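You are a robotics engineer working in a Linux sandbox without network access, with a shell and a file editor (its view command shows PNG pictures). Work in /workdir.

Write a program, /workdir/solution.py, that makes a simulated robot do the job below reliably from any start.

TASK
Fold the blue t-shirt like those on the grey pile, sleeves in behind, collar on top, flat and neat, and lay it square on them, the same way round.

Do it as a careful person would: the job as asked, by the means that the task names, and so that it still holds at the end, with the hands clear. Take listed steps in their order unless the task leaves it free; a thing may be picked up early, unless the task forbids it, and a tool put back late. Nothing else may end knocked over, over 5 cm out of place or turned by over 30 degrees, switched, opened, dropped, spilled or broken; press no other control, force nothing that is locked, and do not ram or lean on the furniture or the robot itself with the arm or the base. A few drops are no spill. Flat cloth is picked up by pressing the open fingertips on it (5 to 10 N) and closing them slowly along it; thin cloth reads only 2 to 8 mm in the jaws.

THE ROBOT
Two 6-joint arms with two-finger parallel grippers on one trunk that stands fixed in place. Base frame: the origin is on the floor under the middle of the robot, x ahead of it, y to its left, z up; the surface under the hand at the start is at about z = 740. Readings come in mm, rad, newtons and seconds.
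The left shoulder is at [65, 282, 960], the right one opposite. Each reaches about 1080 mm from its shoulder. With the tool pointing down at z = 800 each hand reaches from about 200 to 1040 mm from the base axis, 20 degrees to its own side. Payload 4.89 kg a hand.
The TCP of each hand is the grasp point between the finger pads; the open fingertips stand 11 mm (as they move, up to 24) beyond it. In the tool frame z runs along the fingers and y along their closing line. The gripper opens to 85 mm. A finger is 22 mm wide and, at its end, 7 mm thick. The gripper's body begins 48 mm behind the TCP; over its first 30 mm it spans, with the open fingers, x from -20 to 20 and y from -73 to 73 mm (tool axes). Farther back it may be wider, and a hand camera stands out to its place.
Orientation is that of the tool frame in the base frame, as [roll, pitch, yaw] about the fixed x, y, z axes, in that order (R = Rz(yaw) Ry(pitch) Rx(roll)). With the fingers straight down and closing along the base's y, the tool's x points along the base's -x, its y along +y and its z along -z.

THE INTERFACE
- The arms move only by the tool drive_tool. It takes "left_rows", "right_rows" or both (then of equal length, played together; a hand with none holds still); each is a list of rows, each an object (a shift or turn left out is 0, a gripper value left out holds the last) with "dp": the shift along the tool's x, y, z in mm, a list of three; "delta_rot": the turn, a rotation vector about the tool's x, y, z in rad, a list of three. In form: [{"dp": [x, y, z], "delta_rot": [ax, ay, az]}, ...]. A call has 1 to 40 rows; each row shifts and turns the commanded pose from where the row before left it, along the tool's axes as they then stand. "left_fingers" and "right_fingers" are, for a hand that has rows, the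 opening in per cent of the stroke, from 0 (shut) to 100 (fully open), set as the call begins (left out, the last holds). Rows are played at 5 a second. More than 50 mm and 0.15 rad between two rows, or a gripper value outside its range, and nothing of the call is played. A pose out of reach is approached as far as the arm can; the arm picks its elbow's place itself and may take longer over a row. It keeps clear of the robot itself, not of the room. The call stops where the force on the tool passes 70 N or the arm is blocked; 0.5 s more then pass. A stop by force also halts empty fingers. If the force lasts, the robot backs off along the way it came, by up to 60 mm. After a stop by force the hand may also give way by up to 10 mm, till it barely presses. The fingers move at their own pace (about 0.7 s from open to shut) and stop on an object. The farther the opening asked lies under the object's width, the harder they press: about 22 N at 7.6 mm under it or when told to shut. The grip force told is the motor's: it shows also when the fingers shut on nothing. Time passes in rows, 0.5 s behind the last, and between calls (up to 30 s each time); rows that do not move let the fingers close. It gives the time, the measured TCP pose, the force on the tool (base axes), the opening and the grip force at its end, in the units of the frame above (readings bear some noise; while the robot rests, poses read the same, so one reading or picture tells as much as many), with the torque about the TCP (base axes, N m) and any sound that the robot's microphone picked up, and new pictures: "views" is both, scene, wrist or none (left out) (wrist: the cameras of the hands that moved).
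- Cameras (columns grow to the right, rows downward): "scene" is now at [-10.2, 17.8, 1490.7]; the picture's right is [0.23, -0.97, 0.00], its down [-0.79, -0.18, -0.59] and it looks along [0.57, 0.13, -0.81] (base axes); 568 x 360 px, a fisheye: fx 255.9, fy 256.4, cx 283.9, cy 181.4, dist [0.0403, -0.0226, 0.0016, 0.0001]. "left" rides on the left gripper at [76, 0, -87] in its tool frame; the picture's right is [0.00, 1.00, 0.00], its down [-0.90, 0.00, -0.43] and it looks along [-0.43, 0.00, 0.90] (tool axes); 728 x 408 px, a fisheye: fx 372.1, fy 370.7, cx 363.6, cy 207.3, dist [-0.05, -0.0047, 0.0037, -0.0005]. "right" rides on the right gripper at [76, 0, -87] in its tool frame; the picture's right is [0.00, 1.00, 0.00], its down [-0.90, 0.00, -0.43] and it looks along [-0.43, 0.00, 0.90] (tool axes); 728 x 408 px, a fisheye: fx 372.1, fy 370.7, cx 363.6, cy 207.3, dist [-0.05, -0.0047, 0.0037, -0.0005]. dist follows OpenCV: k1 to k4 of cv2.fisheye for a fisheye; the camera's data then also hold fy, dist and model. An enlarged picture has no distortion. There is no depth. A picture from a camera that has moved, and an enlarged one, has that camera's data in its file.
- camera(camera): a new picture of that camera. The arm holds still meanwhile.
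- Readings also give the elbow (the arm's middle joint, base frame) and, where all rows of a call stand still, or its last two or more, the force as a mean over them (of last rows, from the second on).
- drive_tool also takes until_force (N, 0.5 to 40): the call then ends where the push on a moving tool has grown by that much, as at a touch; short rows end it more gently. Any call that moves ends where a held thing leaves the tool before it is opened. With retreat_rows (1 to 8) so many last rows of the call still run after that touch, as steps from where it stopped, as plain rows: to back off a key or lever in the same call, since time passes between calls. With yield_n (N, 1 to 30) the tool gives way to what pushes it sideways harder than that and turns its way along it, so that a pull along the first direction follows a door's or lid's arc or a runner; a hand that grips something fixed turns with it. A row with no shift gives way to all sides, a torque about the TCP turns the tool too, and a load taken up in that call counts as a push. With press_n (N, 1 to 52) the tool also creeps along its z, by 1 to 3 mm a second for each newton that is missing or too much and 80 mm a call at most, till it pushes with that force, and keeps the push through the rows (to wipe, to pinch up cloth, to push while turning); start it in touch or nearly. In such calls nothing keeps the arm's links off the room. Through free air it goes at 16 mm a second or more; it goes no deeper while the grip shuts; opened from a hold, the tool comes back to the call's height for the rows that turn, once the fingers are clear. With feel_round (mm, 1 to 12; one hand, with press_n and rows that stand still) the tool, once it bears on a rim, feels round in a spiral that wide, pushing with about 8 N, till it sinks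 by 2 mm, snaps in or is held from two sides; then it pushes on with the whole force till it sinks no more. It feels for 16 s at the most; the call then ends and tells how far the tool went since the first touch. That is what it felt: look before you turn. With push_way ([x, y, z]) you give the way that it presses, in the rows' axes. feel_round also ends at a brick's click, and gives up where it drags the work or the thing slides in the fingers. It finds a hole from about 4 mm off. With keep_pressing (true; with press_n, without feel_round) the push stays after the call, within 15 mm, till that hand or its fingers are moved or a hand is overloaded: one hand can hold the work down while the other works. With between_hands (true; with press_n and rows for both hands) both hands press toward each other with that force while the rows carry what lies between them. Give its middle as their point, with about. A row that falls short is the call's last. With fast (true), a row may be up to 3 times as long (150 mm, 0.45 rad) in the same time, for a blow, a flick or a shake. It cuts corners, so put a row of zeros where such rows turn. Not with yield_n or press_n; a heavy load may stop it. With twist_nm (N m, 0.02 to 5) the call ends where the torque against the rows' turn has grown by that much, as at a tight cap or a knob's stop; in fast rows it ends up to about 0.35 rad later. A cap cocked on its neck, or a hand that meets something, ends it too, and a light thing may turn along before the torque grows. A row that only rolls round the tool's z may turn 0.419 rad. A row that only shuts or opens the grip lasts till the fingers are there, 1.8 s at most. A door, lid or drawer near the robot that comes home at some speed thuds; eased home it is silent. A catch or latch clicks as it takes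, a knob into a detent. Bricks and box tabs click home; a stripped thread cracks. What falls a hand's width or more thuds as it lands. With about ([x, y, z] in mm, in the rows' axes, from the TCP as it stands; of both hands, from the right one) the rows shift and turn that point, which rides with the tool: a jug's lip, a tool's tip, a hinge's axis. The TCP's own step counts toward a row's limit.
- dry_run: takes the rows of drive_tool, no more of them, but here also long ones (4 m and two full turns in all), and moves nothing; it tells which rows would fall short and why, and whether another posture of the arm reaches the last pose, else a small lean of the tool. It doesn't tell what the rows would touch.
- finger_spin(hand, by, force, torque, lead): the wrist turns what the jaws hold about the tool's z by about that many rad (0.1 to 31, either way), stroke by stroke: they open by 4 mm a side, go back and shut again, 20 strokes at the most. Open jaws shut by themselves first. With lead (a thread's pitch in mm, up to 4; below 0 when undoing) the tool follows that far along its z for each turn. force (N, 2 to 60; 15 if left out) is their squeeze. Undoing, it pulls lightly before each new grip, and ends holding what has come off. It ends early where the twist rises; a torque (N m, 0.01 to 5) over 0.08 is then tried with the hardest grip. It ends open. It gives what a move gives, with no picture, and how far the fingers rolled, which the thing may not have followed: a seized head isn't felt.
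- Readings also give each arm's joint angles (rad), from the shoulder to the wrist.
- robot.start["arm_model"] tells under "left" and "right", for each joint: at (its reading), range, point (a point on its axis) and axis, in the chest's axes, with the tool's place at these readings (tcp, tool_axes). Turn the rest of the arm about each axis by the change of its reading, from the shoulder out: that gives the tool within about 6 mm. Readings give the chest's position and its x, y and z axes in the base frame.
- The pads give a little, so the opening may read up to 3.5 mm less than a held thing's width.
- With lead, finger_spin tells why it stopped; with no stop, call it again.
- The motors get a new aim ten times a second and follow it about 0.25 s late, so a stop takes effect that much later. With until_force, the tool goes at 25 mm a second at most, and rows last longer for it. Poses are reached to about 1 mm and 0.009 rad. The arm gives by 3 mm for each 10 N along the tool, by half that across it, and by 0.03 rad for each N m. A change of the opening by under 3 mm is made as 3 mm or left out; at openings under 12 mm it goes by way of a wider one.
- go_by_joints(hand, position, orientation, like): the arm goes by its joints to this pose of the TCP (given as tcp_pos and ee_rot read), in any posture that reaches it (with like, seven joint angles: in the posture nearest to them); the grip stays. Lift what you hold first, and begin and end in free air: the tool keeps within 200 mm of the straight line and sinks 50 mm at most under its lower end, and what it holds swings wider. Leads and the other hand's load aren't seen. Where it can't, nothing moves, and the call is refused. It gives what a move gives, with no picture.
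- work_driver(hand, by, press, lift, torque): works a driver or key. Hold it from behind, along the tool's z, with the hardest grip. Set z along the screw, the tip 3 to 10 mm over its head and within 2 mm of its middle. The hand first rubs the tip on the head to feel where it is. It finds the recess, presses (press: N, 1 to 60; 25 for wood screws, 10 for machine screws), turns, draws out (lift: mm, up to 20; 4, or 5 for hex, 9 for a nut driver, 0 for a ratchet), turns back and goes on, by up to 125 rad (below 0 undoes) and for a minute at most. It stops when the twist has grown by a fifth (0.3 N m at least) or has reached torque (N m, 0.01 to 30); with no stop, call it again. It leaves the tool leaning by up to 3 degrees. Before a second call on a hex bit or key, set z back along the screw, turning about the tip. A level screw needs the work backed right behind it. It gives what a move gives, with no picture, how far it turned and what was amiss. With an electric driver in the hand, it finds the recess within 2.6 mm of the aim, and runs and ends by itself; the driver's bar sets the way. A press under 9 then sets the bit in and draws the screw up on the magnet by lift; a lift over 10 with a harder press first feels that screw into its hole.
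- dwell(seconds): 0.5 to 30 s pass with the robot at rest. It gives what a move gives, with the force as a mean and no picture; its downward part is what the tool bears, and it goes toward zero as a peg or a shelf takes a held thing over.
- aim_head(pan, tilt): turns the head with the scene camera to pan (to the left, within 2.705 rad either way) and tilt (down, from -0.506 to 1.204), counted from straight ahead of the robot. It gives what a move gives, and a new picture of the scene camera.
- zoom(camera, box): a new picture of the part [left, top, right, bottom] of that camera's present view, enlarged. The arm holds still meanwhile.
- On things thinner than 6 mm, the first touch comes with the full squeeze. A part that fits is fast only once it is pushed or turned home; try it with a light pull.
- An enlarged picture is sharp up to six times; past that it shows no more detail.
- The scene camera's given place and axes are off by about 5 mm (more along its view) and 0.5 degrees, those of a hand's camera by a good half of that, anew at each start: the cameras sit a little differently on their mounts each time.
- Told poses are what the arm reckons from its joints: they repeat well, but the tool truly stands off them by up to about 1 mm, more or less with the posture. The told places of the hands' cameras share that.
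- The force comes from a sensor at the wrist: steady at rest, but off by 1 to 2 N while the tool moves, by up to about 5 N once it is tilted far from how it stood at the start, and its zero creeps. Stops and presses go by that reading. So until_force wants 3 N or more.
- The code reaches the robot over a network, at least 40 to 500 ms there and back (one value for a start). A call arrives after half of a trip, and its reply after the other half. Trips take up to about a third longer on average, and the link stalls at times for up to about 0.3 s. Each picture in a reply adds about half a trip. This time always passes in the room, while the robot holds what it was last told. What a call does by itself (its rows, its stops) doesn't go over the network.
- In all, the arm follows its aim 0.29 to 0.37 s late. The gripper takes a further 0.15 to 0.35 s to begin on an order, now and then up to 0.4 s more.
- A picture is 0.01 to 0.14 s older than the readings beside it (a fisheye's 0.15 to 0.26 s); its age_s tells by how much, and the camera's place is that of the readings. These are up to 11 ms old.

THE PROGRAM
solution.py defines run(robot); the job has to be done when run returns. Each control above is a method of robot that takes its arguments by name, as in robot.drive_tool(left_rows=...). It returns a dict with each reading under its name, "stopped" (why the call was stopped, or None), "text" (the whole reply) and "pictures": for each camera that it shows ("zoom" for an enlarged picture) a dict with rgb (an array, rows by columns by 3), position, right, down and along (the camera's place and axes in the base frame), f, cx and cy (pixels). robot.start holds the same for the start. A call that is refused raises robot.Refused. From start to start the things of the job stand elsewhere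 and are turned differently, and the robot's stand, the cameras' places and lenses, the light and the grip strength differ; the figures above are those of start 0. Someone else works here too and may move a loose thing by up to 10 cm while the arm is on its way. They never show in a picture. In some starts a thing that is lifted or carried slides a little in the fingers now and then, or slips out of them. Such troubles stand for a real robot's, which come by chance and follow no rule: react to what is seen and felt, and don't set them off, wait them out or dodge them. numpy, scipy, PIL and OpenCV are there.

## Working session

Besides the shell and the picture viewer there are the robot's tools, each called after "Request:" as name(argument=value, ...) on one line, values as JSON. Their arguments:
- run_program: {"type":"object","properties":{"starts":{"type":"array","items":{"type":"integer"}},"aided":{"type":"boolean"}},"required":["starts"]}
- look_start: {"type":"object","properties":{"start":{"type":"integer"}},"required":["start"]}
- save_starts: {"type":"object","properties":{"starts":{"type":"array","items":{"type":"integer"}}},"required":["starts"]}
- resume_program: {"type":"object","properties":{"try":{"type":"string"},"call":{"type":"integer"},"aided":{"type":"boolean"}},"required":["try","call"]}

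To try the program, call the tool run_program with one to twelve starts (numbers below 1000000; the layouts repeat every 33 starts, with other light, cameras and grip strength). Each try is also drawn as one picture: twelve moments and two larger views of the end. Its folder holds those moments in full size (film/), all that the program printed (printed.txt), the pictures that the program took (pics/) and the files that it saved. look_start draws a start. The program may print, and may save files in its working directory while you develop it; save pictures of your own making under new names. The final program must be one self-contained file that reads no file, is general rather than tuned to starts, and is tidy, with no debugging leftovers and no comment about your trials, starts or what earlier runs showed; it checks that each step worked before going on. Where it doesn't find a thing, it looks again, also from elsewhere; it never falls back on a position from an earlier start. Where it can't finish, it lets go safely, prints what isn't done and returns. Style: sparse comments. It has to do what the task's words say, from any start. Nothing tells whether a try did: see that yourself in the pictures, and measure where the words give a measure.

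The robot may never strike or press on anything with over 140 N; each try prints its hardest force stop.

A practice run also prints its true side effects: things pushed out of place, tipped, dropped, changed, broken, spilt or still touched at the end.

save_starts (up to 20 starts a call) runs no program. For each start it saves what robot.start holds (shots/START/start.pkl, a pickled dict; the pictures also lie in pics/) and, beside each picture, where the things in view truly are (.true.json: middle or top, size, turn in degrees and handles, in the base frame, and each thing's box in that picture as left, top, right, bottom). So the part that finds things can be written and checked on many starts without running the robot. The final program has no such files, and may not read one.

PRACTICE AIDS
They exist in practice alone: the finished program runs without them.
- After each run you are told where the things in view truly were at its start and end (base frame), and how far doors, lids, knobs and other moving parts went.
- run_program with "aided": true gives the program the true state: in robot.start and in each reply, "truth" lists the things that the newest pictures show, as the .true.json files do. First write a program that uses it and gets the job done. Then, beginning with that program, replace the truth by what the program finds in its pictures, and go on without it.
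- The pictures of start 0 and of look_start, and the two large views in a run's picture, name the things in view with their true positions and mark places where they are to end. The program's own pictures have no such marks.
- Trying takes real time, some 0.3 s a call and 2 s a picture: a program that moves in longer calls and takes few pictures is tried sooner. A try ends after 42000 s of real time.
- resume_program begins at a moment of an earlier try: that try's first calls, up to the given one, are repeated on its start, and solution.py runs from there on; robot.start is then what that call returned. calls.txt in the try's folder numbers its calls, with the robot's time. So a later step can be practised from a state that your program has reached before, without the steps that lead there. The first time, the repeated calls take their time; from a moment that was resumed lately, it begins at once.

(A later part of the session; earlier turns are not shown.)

```bash
cd /workdir && cat dev/vis.py dev/room.py
```

```text
def project(picture, points):
    """Pixel coordinates of base-frame points, and which of them the picture shows."""
    d = np.asarray(points, np.float32) - np.asarray(picture["position"], np.float32)
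    x, y, z = (d @ np.asarray(picture[k], np.float32) for k in ("right", "down", "along"))
    if picture.get("model") == "fisheye":
        r = np.maximum(np.hypot(x, y), 1e-6)
        t = np.arctan2(r, z)
        k1, k2, k3, k4 = (float(k) for k in picture["dist"])
        t2 = t * t
        scale = t * (1 + t2 * (k1 + t2 * (k2 + t2 * (k3 + t2 * k4)))) / r
        ahead = t < 1.0
    else:
        scale = 1 / np.maximum(z, 1.0)
        ahead = z > 1
    u = float(picture["cx"]) + float(picture["f"]) * x * scale
    v = float(picture["cy"]) + float(picture.get("fy", picture["f"])) * y * scale
    rows, columns = picture["rgb"].shape[:2]
    return u, v, ahead & (u > 1) & (v > 1) & (u < columns - 2) & (v < rows - 2)


def disc(radius):
    size = 2 * max(1, int(round(radius))) + 1
    return cv2.getStructuringElement(cv2.MORPH_ELLIPSE, (size, size))


class Plan:
    """A picture seen from straight above on the plane of height z; rows run along x, columns along y."""

    def __init__(self, picture, low, high, z, cell=2.0, balls=None, part=1.0):
        self.low, self.cell, self.z = np.array(low, float), cell, z
        xs, ys = (np.arange(low[i], high[i], cell, dtype=np.float32) for i in (0, 1))
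        self.xy = np.stack(np.meshgrid(xs, ys, indexing="ij"), -1)
        points = np.dstack([self.xy, np.full(self.xy.shape[:2], z, np.float32)])
        u, v, self.seen = project(picture, points)
        if balls is not None:
            rays = points[::4, ::4] - np.asarray(picture["position"], np.float32)
            rays /= np.linalg.norm(rays, axis=2, keepdims=True)
            to = (balls[0] - picture["position"]).astype(np.float32)
            touch = np.sqrt(np.maximum((to**2).sum(1) - (balls[1] + 8)**2, 0))
            hidden = (rays @ to.T > touch).any(2)
            self.seen &= ~hidden.repeat(4, 0).repeat(4, 1)[:len(xs), :len(ys)]
        self.rgb = cv2.remap(picture["rgb"], u, v, cv2.INTER_LINEAR)
        logs = np.log(cv2.GaussianBlur(self.rgb.astype(np.float32), (0, 0), 1.0) + 4)
        yellow = (logs[..., 0] + logs[..., 1]) / 2 - logs[..., 2]
        self.light = logs[..., 1] - (np.percentile(logs[..., 1][self.seen], 88) if self.seen.any() else 0)
        central = np.outer(np.hanning(len(xs)) + 0.1, np.hanning(len(ys)) + 0.1)
        unclipped = self.seen & (logs.max(2) < np.log(252))
        counts, edges = np.histogram(yellow, 120, (-0.3, 0.9), weights=central * (unclipped & (self.light > -0.35)))
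        counts = ndimage.gaussian_filter1d(counts * 1.0, 1.5)
        # The walls and the tub are bright too, but less yellow than the table top.
        peaks = (counts == ndimage.maximum_filter1d(counts, 5)) & (counts >= 0.3 * counts.max())
        table = edges[np.flatnonzero(peaks[:np.argmax(counts) + 12])[-1]]
        self.seen &= v < part * len(picture["rgb"])
        # Yellowness against the table top: about -0.2 on the grey shirts and -0.5 on the blue one.
        self.tint = np.where(self.seen & unclipped, yellow - table, 0)

    def index(self, xy):
        return (np.asarray(xy) - self.low) / self.cell

    def read(self, layer, xy):
        index = np.moveaxis(self.index(xy), -1, 0)
        values = ndimage.map_coordinates(layer, index.reshape(2, -1), order=1, mode="nearest", output=float)
        return values.reshape(index.shape[1:])

    def patch(self, mask, thin, least):
        """The largest connected part of the mask, without threads and holes, if it has the least area."""
        labels, count = ndimage.label(cv2.morphologyEx(mask.astype(np.uint8), cv2.MORPH_OPEN, disc(thin / self.cell)))
        sizes = np.bincount(labels.ravel())[1:]
        if not count or sizes.max() * self.cell**2 < least:
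            return None
        return ndimage.binary_fill_holes(labels == 1 + np.argmax(sizes))

    def blue(self, least=8000):
        core = (self.tint < -0.33) & (self.light < -0.3)
        rim = cv2.dilate(core.astype(np.uint8), disc(8 / self.cell)).astype(bool) & (self.tint < -0.25)
        mask = self.patch(rim, 3, least)
        return None if mask is None else Shape(self, mask)

    def grey(self):
        mask = self.patch((self.tint < -0.1) & (self.tint > -0.28) & (self.light < -0.3), 9, 15000)
        return None if mask is None else Shape(self, mask)

    def filled(self, points):
        mask = np.zeros(self.seen.shape, np.uint8)
        return cv2.fillConvexPoly(mask, cv2.convexHull(self.index(points)[:, ::-1].round().astype(np.int32)), 1) > 0

    def distance(self, mask):
        """Signed distance from the mask."""
        out, inside = (cv2.distanceTransform(m.astype(np.uint8), cv2.DIST_L2, 5) for m in (~mask, mask))
        return np.minimum(out - inside, 1000) * self.cell


def resampled(polygon, step):
    """Points and outward normals at even steps round a polygon."""
    ring = np.vstack([polygon, polygon[:1]])
    if np.sum(ring[:-1, 0] * ring[1:, 1] - ring[1:, 0] * ring[:-1, 1]) < 0:
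        ring = ring[::-1]
    run = np.r_[0, np.cumsum(np.linalg.norm(np.diff(ring, axis=0), axis=1))]
    points = np.stack([np.interp(np.arange(0, run[-1], step), run, ring[:, i]) for i in (0, 1)], 1)
    tangents = np.roll(points, -2, 0) - np.roll(points, 2, 0)
    return points, tangents[:, ::-1] * [1, -1] / np.maximum(np.linalg.norm(tangents, axis=1, keepdims=True), 1e-6)


class Shape:
    """A silhouette on a plan, with those parts of its outline that are real edges."""

    STEP = 4.0

    def __init__(self, plan, mask):
        self.plan, self.mask = plan, mask
        self.inside = plan.xy[mask]
        self.area, self.centre = mask.sum() * plan.cell**2, self.inside.mean(0)
        ring = max(cv2.findContours(mask.astype(np.uint8), cv2.RETR_EXTERNAL, cv2.CHAIN_APPROX_NONE)[0], key=len)
        ring = ndimage.gaussian_filter1d(ring[:, 0, ::-1] * plan.cell + plan.low, 1.2, axis=0, mode="wrap")
        points, normals = resampled(ring, self.STEP)
        real = plan.read(np.pad(plan.seen[2:-2, 2:-2], 2).astype(np.float32), points + 6 * normals) > 0.99
        self.points, self.normals = (points + plan.cell / 2 * normals)[real], normals[real]

    def sharpness(self, points, radius=50):
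        kernel = disc(radius / self.plan.cell).astype(np.float32)
        return 1 - 2 * self.plan.read(cv2.filter2D(self.mask.astype(np.float32), -1, kernel / kernel.sum()), points)

    def inward(self, tip, radius=50):
        return unit(self.inside[np.linalg.norm(self.inside - tip, axis=1) < radius].mean(0) - tip)

    def ends(self):
        apart = spatial.distance.cdist(self.points, self.points)
        return self.points[list(np.unravel_index(np.argmax(apart), apart.shape))]

    def tip(self, xy, outward, within):
        """The point near xy that stands out farthest; None where no such edge shows."""
        d = self.points - xy
        near = (np.linalg.norm(d, axis=1) < within) & (self.normals @ outward > 0.3)
        return self.points[near][np.argmax((d @ outward - 0.3 * np.abs(d @ across(outward)))[near])] if near.any() else None

    def edge(self, xy, direction, within=45):
        """How far beyond xy the edge that faces the direction lies; nan where there is none."""
        d = self.points - xy
        near = (np.abs(d @ across(direction)) < 9) & (np.abs(d @ direction) < within) & (self.normals @ direction > 0.3)
        return float(np.median(d[near] @ direction)) if near.any() else np.nan


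def votes(model, normals, weights, shape, angle, cell=8.0):
    """The shift at which most of the turned model lies on the outline, and its count."""
    i, j = np.nonzero(spun(normals, angle) @ shape.normals[::2].T > 0.97)
    if not len(i):
        return 0.0, np.zeros(2)
    shifts = shape.points[::2][j] - spun(model, angle)[i]
    low = shifts.min(0)
    bins = ((shifts - low) / cell).astype(int)
    size = bins.max(0) + 1
    counts = np.bincount(bins[:, 0] * size[1] + bins[:, 1], weights[i], minlength=size.prod()).reshape(size).astype(np.float32)
    counts = cv2.GaussianBlur(counts, (0, 0), 0.9, borderType=cv2.BORDER_CONSTANT)
    return float(counts.max()), low + (np.array(np.unravel_index(counts.argmax(), counts.shape)) + 0.5) * cell


def settle(model, normals, shape, shift, angle, turning=True):
    """Draws the model onto the outline; gives its shift, its angle and each point's distance from it."""
    tree = spatial.cKDTree(np.hstack([shape.points, 25 * shape.normals]))
    for scale in (16, 12, 9, 7, 5, 5, 5):
        p, n = spun(model, angle), spun(normals, angle)
        gap, j = tree.query(np.hstack([p + shift, 25 * n]))
        weight = 1 / (1 + (gap / scale)**2)**2
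        rows = np.c_[n, turning * (p[:, 0] * n[:, 1] - p[:, 1] * n[:, 0]) / 300]
        miss = np.sum((shape.points[j] - p - shift) * n, axis=1)
        step = np.linalg.solve(rows.T * weight @ rows + 3 * np.eye(3), rows.T @ (weight * miss))
        shift, angle = shift + step[:2], angle + step[2] / 300
    return shift, angle, tree.query(np.hstack([spun(model, angle) + shift, 25 * spun(normals, angle)]))[0]


def first_rim(coords, profile, seed, direction):
    """Where the table's wooden rim first shows on a tint profile, going out from the seed."""
    order = np.flatnonzero(direction * (coords - seed) > 0)[::direction]
    rise = profile[order] - ndimage.median_filter(profile[order], 25, origin=12, mode="nearest")
    hits = np.flatnonzero((rise > 0.04) & (profile[order] > 0.04))
    return float(coords[order[hits[0]]]) + 12 * direction if len(hits) else None


def table_edges(plan, seed):
    xs, ys = plan.xy[:, 0, 0], plan.xy[0, :, 1]
    band = np.percentile(plan.tint[:, np.abs(ys - seed[1]) < 400], 70, axis=1)
    return first_rim(xs, band, seed[0], -1), first_rim(xs, band, seed[0], 1)


def table_end(plan, seed):
    return first_rim(plan.xy[0, :, 1], np.percentile(plan.tint[15:-22], 70, axis=0), seed, -1)


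class Place:
    """Where a folded shirt lies: its middle and the direction of its collar end."""

    def __init__(self, centre, collar):
        self.centre, self.collar = centre, collar

    def at(self, aside, along):
        return self.centre + np.multiply.outer(along, self.collar) + np.multiply.outer(aside, across(self.collar))

    def own(self, xy):
        """How far points lie aside and along from the middle."""
        return (xy - self.centre) @ across(self.collar), (xy - self.centre) @ self.collar

    def corners(self):
        return self.at(np.array([1, 1, -1, -1]) * WIDTH / 2, np.array([1, -1, -1, 1]) * (FOLDED / 2 - 8))

    def moved(self, by):
        return Place(self.centre + by, self.collar)


class Folded(Place):
    """The place, width and length of a silhouette that is about rectangular."""

    def __init__(self, shape, collar=None):
        turns = np.exp(4j * np.arctan2(shape.normals[:, 1], shape.normals[:, 0]))
        mean = turns.mean()
        for _ in range(2):
            mean = turns[np.abs(np.angle(turns / mean)) < 0.9].mean()
        axes = [way(np.angle(mean) / 4 + k * np.pi / 2) for k in range(4)]
        ends = [self.extent(shape, a) for a in axes]
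        centre = axes[0] * (ends[0] - ends[2]) / 2 + axes[1] * (ends[1] - ends[3]) / 2
        first = int(ends[1] + ends[3] > ends[0] + ends[2])
        k = max((first, first + 2), key=lambda k: self.neck(shape, centre, axes[k])) if collar is None else int(np.argmax(axes @ collar))
        self.collar, self.notch, self.shape = axes[k], self.neck(shape, centre, axes[k]), shape
        self.width = ends[k - 1] + ends[k - 3]
        # The neck points stand out beyond the rest of the collar end.
        top, bottom = ends[k] + 17, -ends[k - 2]
        self.length = top - bottom
        self.centre = centre + self.collar * ((top + bottom) / 2 - centre @ self.collar)

    @staticmethod
    def extent(shape, axis):
        facing = shape.normals @ axis > 0.8
        return float(np.median(shape.points[facing] @ axis)) if facing.any() else float(np.max(shape.points @ axis))

    @staticmethod
    def neck(shape, centre, axis):
        along, aside = (shape.points - centre) @ axis, np.abs((shape.points - centre) @ across(axis))
        middle, points, shoulders = (along[(aside >= a) & (aside < b)].max(initial=0) for a, b in ((0, 25), (55, 95), (115, 135)))
        return points - (middle + shoulders) / 2

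    def like_pile(self):
        return abs(self.width - WIDTH) < 40 and abs(self.length - FOLDED) < 45 and self.shape.area > 0.8 * WIDTH * FOLDED

    def fault(self, widths, lengths):
        """What keeps the silhouette from being a neat folded shirt with a size in these ranges, if anything."""
        aside, along = self.own(self.shape.points)
        neck = (along > self.length / 2 - 45) & (np.abs(aside) < 105)
        peaks = [aside[part][np.argmax(along[part])] for part in (neck & (aside > 20), neck & (aside < -20)) if part.any()]
        log('   folded', self.centre.round(), self.collar, 'size', round(self.width), round(self.length), 'ext', round(np.ptp(aside)), round(np.ptp(along)),
            'fill', round(self.shape.area / np.ptp(aside) / np.ptp(along), 3), 'notch', round(self.notch), 'peaks', np.round(peaks))
        if not (widths[0] < np.ptp(aside) < widths[1] and lengths[0] < np.ptp(along) < lengths[1]):
            return "its size is off"
        if self.shape.area < 0.84 * np.ptp(aside) * np.ptp(along):
            return "it is not square"
        if self.notch < 4 or len(peaks) < 2 or abs(sum(peaks)) > 50 or peaks[0] - peaks[1] < 105:
            return "its collar does not show in the middle"
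        return None


# Half of the flat shirt's outline: down from the neck points, and aside from its middle.
HALF = np.array([[24, 0], [22, 25], [15, 52], [0, 75], [22, 100], [58, 205], [159, 370], [298, 298], [281, 252], [690, 245], [690, 0]], float)
OUTLINE = np.vstack([HALF, HALF[-2:0:-1] * [1, -1]])
LENGTH = HALF[-1, 0]
STATIONS = np.arange(80.0, 660.0, 38.0)


class Pattern:
    """The flat shirt's outline, laid on a silhouette where it fits best."""

    MODEL, NORMALS = resampled(OUTLINE, 6.0)
    # The neck and the sleeves' ends tell more than the long straight edges do.
    WEIGHTS = np.select([MODEL[:, 0] < 32, np.abs(MODEL[:, 1]) > 260, MODEL[:, 0] < 290], [3.0, 1.6, 1.0], 0.6)

    def __init__(self, shape, near, guess=None):
        self.shape, self.near = shape, near
        if guess is None:
            angles = np.radians(np.arange(0, 360, 3))
            found = [votes(self.MODEL[::2], self.NORMALS[::2], self.WEIGHTS[::2], shape, a) for a in angles]
            counts = np.array([f[0] for f in found])
            peaks = np.flatnonzero(counts == ndimage.maximum_filter1d(counts, 5, mode="wrap"))
            guesses = [(found[k][1], angles[k]) for k in peaks[np.argsort(-counts[peaks])][:8]]
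        else:
            guesses = [(guess.origin, guess.angle)]
        fits = [settle(self.MODEL, self.NORMALS, shape, *g) for g in guesses]
        self.origin, self.angle, self.gaps = best = max(fits, key=self.merit)
        self.down, self.quality, self.shown = way(self.angle), self.merit(best), self.on_table(best)

    def on_table(self, fit):
        return (spun(self.MODEL, fit[1]) + fit[0])[:, 0] > self.near + 10

    def merit(self, fit):
        sample = spun(self.shape.inside[::len(self.shape.inside) // 300 + 1] - fit[0], -fit[1])
        outside = np.mean([cv2.pointPolygonTest(OUTLINE.astype(np.float32), tuple(map(float, p)), True) < -15 for p in sample])
        return np.average(np.where(self.on_table(fit), fit[2] < 11, 0.25), weights=self.WEIGHTS) - 0.5 * outside

    def at(self, down, aside):
        return self.origin + spun(np.stack(np.broadcast_arrays(down, aside), -1), self.angle)

    def share(self, down=(-9, 999), aside=(-999, 999), within=12, overhang=False):
        """How much of that part of the outline shows in the silhouette or, if that is allowed, hangs over the table's edge."""
        d, a = self.MODEL.T
        good = np.where(self.shown, self.gaps < within, overhang)
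        return float(np.mean(good[(d > down[0]) & (d < down[1]) & (a > min(aside)) & (a < max(aside))]))

    def lies_open(self, side):
        """Whether that side lies flat from the neck to the shoulder and round the hem corner."""
        parts = (((0, 62), (70, 185), 16), ((680, 999), (90, 235), 32), ((400, 660), (230, 270), 22))
        return all(self.share(down, np.multiply(aside, side), within, True) > 0.7 for down, aside, within in parts)

    def widths(self, side):
        """How far the silhouette reaches to that side, from the shoulder down to the hem."""
        down, aside = spun(self.shape.points - self.origin, -self.angle).T
        return np.array([np.max(side * aside[np.abs(down - d) < 20], initial=0) for d in STATIONS])

    def neck_seam(self, picture):
        """How clearly the picture shows the deep neck seam that only the front has."""
        down, aside = np.mgrid[0:200, -130:130]
        u, v, _ = project(picture, np.dstack([self.at(down, aside), np.full(down.shape, self.shape.plan.z)]))
        grey = np.log(cv2.remap(picture["rgb"], u, v, cv2.INTER_CUBIC).mean(2, dtype=np.float32) + 4)
        lines = cv2.GaussianBlur(grey, (0, 0), 3.0) - cv2.GaussianBlur(grey, (0, 0), 1.0)
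        lines = np.clip(lines / (1.5 * np.median(np.abs(lines[60:])) + 1e-6), -2, 3)
        t, wide, deep, skew = np.meshgrid(np.linspace(-1.05, 1.05, 60), np.arange(70, 92, 3), np.arange(62, 106, 1.5),
                                          np.arange(-24, 25, 3), indexing="ij")
        curves = [10 + deep * np.cos(t), 130 + wide * np.sin(t) + skew * np.cos(t)]
        return float(ndimage.map_coordinates(lines, curves, order=1).mean(0).max())


    """A step did not go as planned, and a new look has to decide what comes next."""


class Hopeless(Exception):
    """The job cannot be finished."""


class Room:
    """What the head camera tells about the table and the things on it."""

    def __init__(self, robot, body):
        self.robot, self.body = robot, body
        self.error = np.zeros(2)
        self.near = self.far = self.right = self.pile = self.plan = None
        self.other = False

    def picture(self, reply, camera="scene"):
        picture = reply["pictures"][camera]
        return dict(picture, position=np.asarray(picture["position"], float) + at(self.error, 0))

    def hidden(self):
        return tuple(map(np.concatenate, zip(*(self.body.balls(h, self.body.now[h]) for h in HANDS))))

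    def survey(self):
        """Finds the blue shirt, turns the head to it and finds the table's edges."""
        pan = self.robot.start["head pan, tilt"][0]
        for pan in (pan, 0.0, -0.6, 0.6):
            scene = self.picture(self.robot.aim_head(pan=float(pan), tilt=0.87))
            shirt = Plan(scene, (150, -1300), (1350, 1300), TABLE, 4.0, self.hidden()).blue()
            if shirt is None:
                continue
            pan = heading(shirt.centre + [100, -30])
            scene = self.picture(self.robot.aim_head(pan=float(pan), tilt=0.87))
            plan = Plan(scene, shirt.centre - [520, 600], shirt.centre + [600, 600], TABLE, 4.0, self.hidden())
            near, far = table_edges(plan, shirt.centre)
            if self.near is None and near is not None and far is not None and far - near > 450:
                self.near, self.far, self.middle = near, far, float(shirt.centre[1])
                plan = Plan(scene, (near, self.middle - 1150), (far + 30, self.middle + 300), TABLE, 4.0, self.hidden())
                self.right = table_end(plan, self.middle - 550) or self.middle - 720
            if self.near is not None:
                return scene
        raise Hopeless("the blue shirt or the table was not found")

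    def whole(self, z):
        return Plan(self.scene, (self.near, self.middle - 950), (self.far + 30, self.middle + 950), z, 4.0, self.hidden())

    def close(self, points, z, margin=70):
        """An enlarged plan of the place that the points cover."""
        low, high = points.min(0) - margin, points.max(0) + margin
        ring = points[cv2.convexHull(points.astype(np.float32), returnPoints=False)[:, 0]]
        ring = (ring[:, None] + margin * way(np.arange(8) * np.pi / 4).T).reshape(-1, 2)
        u, v, _ = project(self.scene, np.c_[ring, np.full(len(ring), z)])
        rows, columns = self.scene["rgb"].shape[:2]
        box = [max(0, u.min()), max(0, v.min()), min(columns - 1, u.max()), min(rows - 1, v.max())]
        self.zoom = self.picture(self.robot.zoom(camera="scene", box=[int(c) for c in box]), "zoom")
        return Plan(self.zoom, (max(low[0], self.near), low[1]), high, z, 2.0, self.hidden())

    def update(self, scene):
        self.scene = scene
        plan = self.plan = self.whole(PILE_TOP - 17)
        self.grey = plan.grey()
        pile = np.zeros(plan.seen.shape, bool) if self.grey is None else self.grey.mask
        self.from_pile = plan.distance(pile if self.pile is None else pile | plan.filled(self.pile.corners()))
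        high = self.whole(TUB_TOP - 5)
        cloth = cv2.dilate((high.tint < -0.13).astype(np.uint8) & (high.light < -0.4), disc(7)) > 0
        other = (ndimage.uniform_filter(high.tint, 3) < -0.036) & ~cloth & (high.xy[..., 0] < self.far - 125)
        other = (other | (self.other & (cloth | ~high.seen))) & (self.from_pile > 12)
        self.other = cv2.morphologyEx(other.astype(np.uint8), cv2.MORPH_OPEN, disc(7)) > 0
        # The wall shows through behind the tub, so its far part is taken as continued.
        self.from_other = plan.distance(ndimage.maximum_filter1d(self.other, 21, axis=0, origin=10)) - 10

    def clearance(self, xy):
        return np.minimum(self.plan.read(self.from_pile, xy), self.plan.read(self.from_other, xy))

    def ground(self, xy):
        return PILE_TOP if self.plan.read(self.from_pile, xy) < 0 else TABLE

    def off_walls(self, centres, radii, margin=8.0):
        if self.right is None:
            return True
        x, y = centres[:, 0], centres[:, 1]
        return not np.any((x + radii > self.far - margin) | ((y - radii < self.right + margin) & (x > 250)))

    def clear(self, centres, radii, pile=True):
        """Whether the balls keep off the walls, the table and what stands on it."""
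        under = centres[:, 2] - radii
        if not self.off_walls(centres, radii, 18.0) or under.min() < TABLE + 2:
            return False
        for layer, top in ((self.from_other, TUB_TOP + 4), (self.from_pile, PILE_TOP + 4))[:1 + pile]:
            low = under < top
            if low.any() and np.any(self.plan.read(layer, centres[low, :2]) < radii[low]):
                return False
        return True
```

```bash
cd /workdir && cat dev/prim.py dev/pile.py
```

```text
# A place to pinch, the heading of the closing line, the play in that heading, and for a point of cloth its direction.
Spot = namedtuple("Spot", "xy line slack outward", defaults=(0.0, None))


class Hands:
    """Moves of one hand or both, checked against the reach, the room and each other."""

    PARKED = {"left": pose([420, 380, 1270], 0.0), "right": pose([380, -330, 1270], 0.0)}
    HOVER, INSET = 210.0, 21.0
    LEANS = np.array([[0, 0]] + [0.15 * k * way(a) for k in range(1, 10) for a in np.arange(12) * np.pi / 6])
    PITCHES = np.arange(-12, 13) * 0.1

    def __init__(self, robot):
        self.robot = robot
        self.body = Body(robot)
        self.room = Room(robot, self.body)
        self.holding = set()
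        self.doubts = self.misses = 0

    def fits(self, hand, v, spare=12.0):
        return self.body.reaches(hand, v, spare) and self.room.clear(*self.body.balls(hand, v))

    def apart(self, poses, by=12.0):
        return len(poses) < 2 or self.body.gap(poses) > by

    def free(self, legs, start=None):
        paths = self.body.paths(legs, start)
        poses = [dict(zip(paths, each)) for each in zip(*paths.values())]
        return all(all(self.fits(h, v, 2.0) for h, v in p.items()) and self.apart(p, 5.0) for p in poses)

    def held(self, hand, tip, yaw, before=(0.0, 0.0), roll=None):
        """Poses that have the fingertips at tip, each with its cost and its balls, from those that lean least.

        With roll, the lean about the closing line stays at that, so that the cloth is not twisted in its own plane.
        """
        if roll is None:
            poses = tipped(tip, yaw, spun(self.LEANS, self.body.arms[hand].bearing(tip)))
        else:
            poses = tipped(tip, yaw, roll * way(yaw) + np.outer(self.PITCHES, across(way(yaw))))
            poses[:, 3] -= roll * self.PITCHES / 2
        costs = np.linalg.norm(poses[:, 4:], axis=1) + 0.6 * np.linalg.norm(poses[:, 4:] - before, axis=1)
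        for k in sorted(np.flatnonzero(self.body.reaches(hand, poses)), key=costs.take)[:40]:
            balls = self.body.balls(hand, poses[k])
            if self.room.clear(*balls):
                yield costs[k], poses[k], balls

    def poses(self, places, height, yaws, before=None, rolls=None):
        """Poses for fingertips at these places, leaning away from each other as far as they must."""
        for count in (1, 30):
            options = [list(islice(self.held(h, at(xy, TABLE + height), yaws[h], before[h][4:] if before else (0, 0), rolls and rolls[h]), count))
                       for h, xy in places.items()]
            if not all(options):
                break
            for choice in sorted(product(*options), key=lambda each: sum(c[0] + c[0]**2 for c in each)):
                if len(choice) < 2 or between(choice[0][2], choice[1][2]) > 15:
                    return {h: c[1] for h, c in zip(places, choice)}
        return None

    def legs(self, yaws, *ways, rolls=None):
        """Turns (fingertip places, height, twist, leg options) into legs; None if one is out of reach."""
        legs = []
        for places, height, twist, options in ways:
            poses = self.poses(places, height, {h: yaws[h] + twist for h in places}, legs[-1] if legs else None, rolls)
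            if poses is None:
                return None
            legs.append(dict(poses, **options))
        return legs

    def pinching(self, hand, spot, opening=42.0, above=5.0):
        """Poses on the spot that have both fingertips level, the best first."""
        own = self.body.arms[hand].bearing(spot.xy)
        prefer = own + 0.4 * SIDE[hand]
        ground = self.room.ground(spot.xy)
        options = []
        for off in np.arange(-6, 7) * 0.26:
            for yaw in own + wrap(spot.line + off + np.array([-0.5, 0.5]) * np.pi - own):
                fingers = spot.xy + np.outer([-1, 1], across(way(yaw))) * (opening / 2 + 4)
                if abs(off) > spot.slack or abs(yaw - own) > 2.8 or fingers[:, 0].min() < self.room.near + 4:
                    continue
                if ground > TABLE or self.room.clearance(fingers).min() > 6:
                    options += [(abs(off) + 0.8 * abs(lean) + 0.2 * abs(yaw - prefer), yaw, lean) for lean in np.arange(-6, 7) * 0.12]
        for _, yaw, lean in sorted(options):
            v = tipped(at(spot.xy, ground + above + 11 * abs(np.sin(lean))), yaw, lean * way(yaw), opening)
            if self.fits(hand, v, 8.0) and self.fits(hand, v + [0, 0, 50, 0, 0, 0], 2.0):
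                yield v

    def grips(self, spots, **how):
        """The ways to pinch all spots at once, each as the poses over them and on them."""
        options = [list(enumerate(islice(self.pinching(h, spot, **how), 20))) for h, spot in spots.items()]
        for choice in sorted(product(*options), key=lambda each: sum(rank for rank, _ in each)):
            low = {h: v for h, (_, v) in zip(spots, choice)}
            hover = self.apart(low) and self.poses({h: s.xy for h, s in spots.items()}, self.HOVER, {h: v[3] for h, v in low.items()}, low)
            if hover and self.free([hover], raised(low, 50)):
                yield hover, low

    def go(self, *legs, **options):
        b = self.body
        paths = b.paths(legs)
        if len(paths) == 1:
            self.make_way(paths)
        if not all(self.room.off_walls(*b.balls(h, v), 0.0) for h, path in paths.items() for v in path):
            raise Again("the way is not clear")
        if not b.play(paths, **options) and "until_force" not in options:
            raise Again(b.state["stopped"] or "the hands fell short")
        if any(b.read(h, "gripper_width") < 0.7 for h in self.holding):
            self.misses += 1
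            raise Again("the shirt slipped from the fingers")

    def aside(self, hand):
        return self.PARKED[hand] + [0, 240 * SIDE[hand], 60, 0, 0, 0]

    def make_way(self, paths):
        b = self.body
        (hand, path), = paths.items()
        idle = other(hand)
        for out in (0, 120, 240, 360):
            v = b.now[idle] + [0, out * SIDE[idle], out / 4, 0, 0, 0]
            if min(b.gap({hand: p, idle: v}) for p in path) > 35:
                break
        if out and idle not in self.holding and self.fits(idle, v):
            b.play(b.paths([{idle: v}]))

    def park(self, *legs, **options):
        """Takes both hands out of the head camera's view; returns its picture."""
        b = self.body
        if b.play(b.paths([*legs, self.PARKED]), views="scene", **options):
            return self.room.picture(b.state)
        for hand in ("right", "left", "right"):
            if not b.play(b.paths([{hand: self.PARKED[hand]}])):
                b.play(b.paths([{hand: b.now[hand] + [0, 120 * SIDE[hand], 60, 0, 0, 0], "speed": 200}]))
        return self.room.picture(self.robot.camera(camera="scene"))

    def pinch(self, spots, grip, shape, opening=42.0):
        """Pinches the cloth after checking its place with the hand cameras; returns the fingertips' places."""
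        b, (hover, low) = self.body, grip
        self.go(hover, {"rows": 1}, views="wrist", **{h + "_fingers": opening / 0.85 for h in low})
        shifts = {h: self.misplaced(b.state["pictures"][h], shape, spot) for h, spot in spots.items()}
        self.doubts = self.doubts + 1 if any(s is None for s in shifts.values()) else 0
        if self.doubts % 2:
            raise Again("the shirt is not where it was seen")
        low = {h: v if shifts[h] is None else v + [*shifts[h], 0, 0, 0, 0] for h, v in low.items()}
        if not all(self.fits(h, v, 0.0) for h, v in low.items()):
            low = next(self.grips({h: s._replace(xy=s.xy + low[h][:2] - grip[1][h][:2]) for h, s in spots.items()}, opening=opening), grip)[1]
        flat = [s for h, s in shifts.items() if s is not None and spots[h].outward is None]
        if flat:
            self.room.error += np.mean(flat, 0)
        self.go(dict(raised(low, 78), speed=400), dict(low, speed=50))
        still = lambda rows: dict({h: b.now[h] for h in low}, rows=rows)
        for _ in range(3):
            self.go(still(3), press_n=V['press'])
            if all(b.read(h, "force")[2] > 3 for h in low):
                break
        else:
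            raise Again("the fingertips do not bear on the cloth")
        self.holding = set(low)
        shut = {h + "_fingers": 0 for h in low}
        self.go(still(4), press_n=V['press'], **shut)
        held = {h: b.tip(h)[:2] for h in low}
        # Shut again clear of the table, the fingers take a firmer hold.
        self.go(raised({h: b.now[h] for h in low}, 6), {"rows": 1}, **shut)
        return held

    def misplaced(self, picture, shape, spot):
        """By how much the spot has to shift, as a hand camera sees the cloth; None if it looks different."""
        seen = Plan(picture, spot.xy - 400, spot.xy + 400, shape.plan.z, part=0.56).blue(400)
        if seen is None:
            return None
        if spot.outward is not None:
            tip = seen.tip(spot.xy, spot.outward, 75)
            shift = None if tip is None else tip + (self.INSET + 8 * (self.misses % 3)) * seen.inward(tip) - spot.xy
            log('   tip', shift)
            return shift
        near = np.argsort(np.linalg.norm(seen.points - spot.xy, axis=1))[:220]
        if len(near) < 12:
            return np.zeros(2)
        shift, _, gaps = settle(seen.points[near], seen.normals[near], shape, np.zeros(2), 0.0, turning=False)
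        log('   reg', -shift, len(gaps), np.mean(gaps < 9).round(2))
        return -shift if np.mean(gaps < 9) > 0.45 and np.linalg.norm(shift) < 32 else None

    def let_go(self, opening=32.0):
        here = {h: self.body.now[h] for h in self.holding}
        self.holding = set()
        up = {h: self.lifted(h, v, 130) for h, v in here.items()}
        return self.park(dict(here, rows=3), dict(raised(here, 30), speed=150), up, **{h + "_fingers": opening / 0.85 for h in here})

    def lifted(self, hand, v, by):
        """The pose that much higher, drawn in where it would be out of reach."""
        inward = -way(self.body.arms[hand].bearing(v))
        for back in range(0, 200, 20):
            up = v + [*(back * inward), by, 0, 0, 0]
            if self.body.reaches(hand, up, 4.0):
                return up
        return v + [0, 0, by, 0, 0, 0]


class PileHandler(Hands):
    """Finds the grey pile, slides it to where it is needed and puts it back."""

    def __init__(self, robot):
        super().__init__(robot)
        self.home = None
        self.overlay = np.zeros(2)

    def overhead(self, place, z):
        """A plan of the place from a hand's camera; None where no hand gets above it."""
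        hands = HANDS if place.centre[1] > 0 else HANDS[::-1]
        for height, hand, back, side in product((420, 340), hands, (90, 30, 150), (1, -1)):
            yaw = heading(place.collar) + side * SIDE[hand] * np.pi / 2
            over = self.poses({hand: place.centre - back * way(yaw)}, height, {hand: yaw})
            if over and np.linalg.norm(over[hand][4:]) < 0.5:
                self.go(over, {"rows": 2}, views="wrist", **{hand + "_fingers": 100})
                return Plan(self.body.state["pictures"][hand], place.centre - 300, place.centre + 300, z)
        return None

    def see_pile(self, place):
        """The pile as a hand camera sees it near that place; None where it does not show whole."""
        for _ in range(2):
            plan = self.overhead(place, PILE_TOP - 7)
            grey = plan and plan.grey()
            if grey is None:
                return None
            pile = Folded(grey, self.home and self.home.collar)
            log('   pile', pile.centre, pile.collar, round(pile.width), round(pile.length), round(pile.notch))
            if pile.like_pile() and np.linalg.norm(pile.centre - place.centre) < 45:
                return pile
            if np.linalg.norm(grey.centre - place.centre) < 15:
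                break
            place = Place(grey.centre, pile.collar if pile.like_pile() else place.collar)
        return None

    def find_pile(self):
        room = self.room
        guesses = [[room.near + 260, room.middle + dy] for dy in (-450, -700, 450)]
        for xy in guesses if room.grey is None else [room.grey.centre] + guesses:
            self.home = room.pile = self.see_pile(Place(np.array(xy), way(0)))
            if room.pile:
                return
        raise Hopeless("the grey pile was not found")

    def check_pile(self):
        """Measures the pile anew; where someone else has moved it, that is its place from now on."""
        pile = self.see_pile(self.room.pile)
        if pile:
            shift = pile.centre - self.room.pile.centre
            self.home = self.home.moved(shift) if np.linalg.norm(shift) > 30 else self.home
            self.room.pile = pile
        return pile

    def plan_push(self, pile, shift, laden):
        """Legs that push the pile along one of its axes with both open fingertips; leaning, they pass under a shirt on top."""
        b, ahead, by = self.body, unit(shift), np.linalg.norm(shift)
        side = pile.centre - ahead * np.interp(ahead @ pile.collar, [-1, 0, 1], [FOLDED / 2 - 14, WIDTH / 2, FOLDED / 2 - 6])
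        for lean, hand, turn in product((0.6, 0.4, 0.2, 0) if laden else (0.2, 0, 0.4, -0.25, -0.5), HANDS[::-1], (np.pi, 0)):
            own = b.arms[hand].bearing(side)
            yaw = own + wrap(heading(ahead) + turn - own)
            tip = lambda d, z: tipped(at(side + (d - 11 * np.cos(lean)) * ahead, TABLE + z + 11 * abs(lean)), yaw, lean * ahead, 85.0)
            legs = [{hand: tip(-36, 150)}, {hand: tip(-36, 7), "speed": 250}, {hand: tip(by, 7), "speed": 110},
                    {hand: tip(by - 30, 7), "speed": 200}, {hand: tip(by - 45, 150), "speed": 300}]
            path = np.array(b.paths(legs[1:], legs[0])[hand])
            wrists = path[:, :3] - Arm.HAND * frame(path)[..., 2]
            if abs(yaw - own) < 2.8 and b.reaches(hand, path, 8.0).all() and wrists[:, 0].min() > 240:
                if all(self.room.clear(*b.balls(hand, v), pile=False) for v in path[::2]):
                    return hand, legs
        return None

    def pushes(self, pile, goal, laden):
        """The shifts that take the pile to the goal, in an order that the hands can manage; None if there is none."""
        aside, along = pile.own(goal)
        aside, along = aside * across(pile.collar), along * pile.collar
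        routes = [(aside, along), (along, aside)][::1 if aside @ aside > along @ along else -1]
        # The pile's far end is easiest to reach straight ahead of the right arm.
        part = np.clip((self.body.arms["right"].base[1] - pile.centre[1]) / (aside[1] or 1), 0, 1)
        for route in routes + [(part * aside, along, (1 - part) * aside)]:
            shifts = [s for s in route if np.linalg.norm(s) > 19]
            stops = [pile.moved(sum(shifts[:k], np.zeros(2))) for k in range(len(shifts) + 1)]
            if all(self.stands(stop) for stop in stops[1:]) and all(self.plan_push(*step, laden) for step in zip(stops, shifts)):
                return shifts
        return None

    def stands(self, pile):
        room, corners = self.room, pile.corners()
        rim = (corners + np.roll(corners, 1, 0)) / 2
        return (pile.centre[0] > room.near + 95 and corners[:, 0].max() < room.far - 20 and corners[:, 1].min() > room.right + 20
                and room.plan.read(room.from_other, np.vstack([corners, rim])).min() > 15)

    def can_slide(self, goal, laden):
        """Whether the pile can go there and, laden or not, home again."""
        pile = self.room.pile
        return self.pushes(pile, goal, False) is not None and self.pushes(Place(goal, pile.collar), self.home.centre, laden) is not None

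    def slide(self, goal, laden=False):
        """Pushes the pile to the goal; returns whether it got there."""
        room = self.room
        for _ in range(6):
            shifts = self.pushes(room.pile, goal, laden)
            if not shifts:
                break
            hand, legs = self.plan_push(room.pile, shifts[0], laden)
            log('   push', hand, shifts[0].round(), 'lean', legs[0][hand][4:])
            self.go({**self.PARKED, **legs[0]}, **{hand + "_fingers": 100})
            self.go(*legs[1:])
            room.pile = room.pile.moved(shifts[0])
            room.pile = (self.see_stack() if laden else self.see_pile(room.pile)) or room.pile
        return np.linalg.norm(room.pile.centre - goal) < 35

    def see_stack(self):
        """The pile's place, told by a folded shirt that covers it."""
        plan = self.overhead(self.room.pile, PILE_TOP + 8)
        shirt = plan and plan.blue()
        stack = shirt and Folded(shirt, self.room.pile.collar)
        return Place(stack.centre - self.overlay, self.room.pile.collar) if stack and stack.like_pile() else None

    def make_room(self, laden):
        """Slides the pile aside where it leaves too little of the table for the flat shirt."""
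        room, home = self.room, self.home
        ys = home.centre[1] + np.arange(0, 1200, 10)
        taken = room.plan.read(room.from_other, np.c_[np.full(len(ys), room.near + 420), ys]) < 0
        lack = V['gap'] - (ys[taken].min(initial=ys[-1]) - home.corners()[:, 1].max())
        goals = [home.at(-by, 0) for by in np.arange(lack, 35, -20)]
        goal = next((g for g in goals if self.can_slide(g, False)), home.centre)
        log('   lack', round(lack), 'goal', goal.round())
        if np.linalg.norm(goal - room.pile.centre) > 40:
            self.slide(goal, laden)

    def strain(self, centres, collar, farthest):
        """How far beyond their easy reach the hands have to go to lay a folded shirt at these places."""
        reaches = [np.linalg.norm(Place(centres, collar).at(70 * SIDE[h], along) - self.body.arms[h].base[:2], axis=-1)
                   for h in HANDS for along in (-160, 200)]
        return sum(np.maximum(r - farthest, 0) + np.maximum(370 - r, 0) for r in reaches)

    def can_lay(self, place):
        """Whether both hands reach high over the collar end of a pile at that place, and down to its other end."""
        yaws = dict.fromkeys(HANDS, heading(place.collar) - np.pi / 2)
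        yaws["left"] += np.pi
        rolls = dict.fromkeys(HANDS, -0.15)
        return all(self.poses({h: place.at(66 * SIDE[h], along) for h in HANDS}, height, yaws, None, rolls)
                   for along, height in ((225, 480), (225, 380), (-160, 50)))

    def within_reach(self, shirt=None, thrift=0.15):
        """A place near its own where both hands can work over the pile, clear of the shirt."""
        home = self.home
        aside, along = (g.ravel() for g in np.meshgrid(np.arange(-100, 620, 20), np.arange(-180, 1, 20)))
        goals = home.at(aside, along)
        cost = self.strain(goals, home.collar, 930) + thrift * np.abs(aside) + 0.25 * np.abs(along) + 25 * (along < 0)
        cost += 10 * (np.linalg.norm(goals - self.room.pile.centre, axis=1) > 14)
        for goal in goals[np.argsort(cost)][np.sort(cost) < cost.min() + 200]:
            place = Place(goal, home.collar)
            if shirt is None or self.room.plan.read(self.swept(place), shirt.points).min() > 12:
                if self.stands(place) and self.can_lay(place) and self.can_slide(goal, True):
                    return place
        return None

    def swept(self, place):
        """The distance from what the pile passes over on its way to that place."""
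        pile, plan = self.room.pile, self.room.plan
        aside, along = pile.own(place.centre)
        return plan.distance(plan.filled(np.vstack([pile.moved(pile.at(a, b) - pile.centre).corners() for a in (0, aside) for b in (0, along)])))
```

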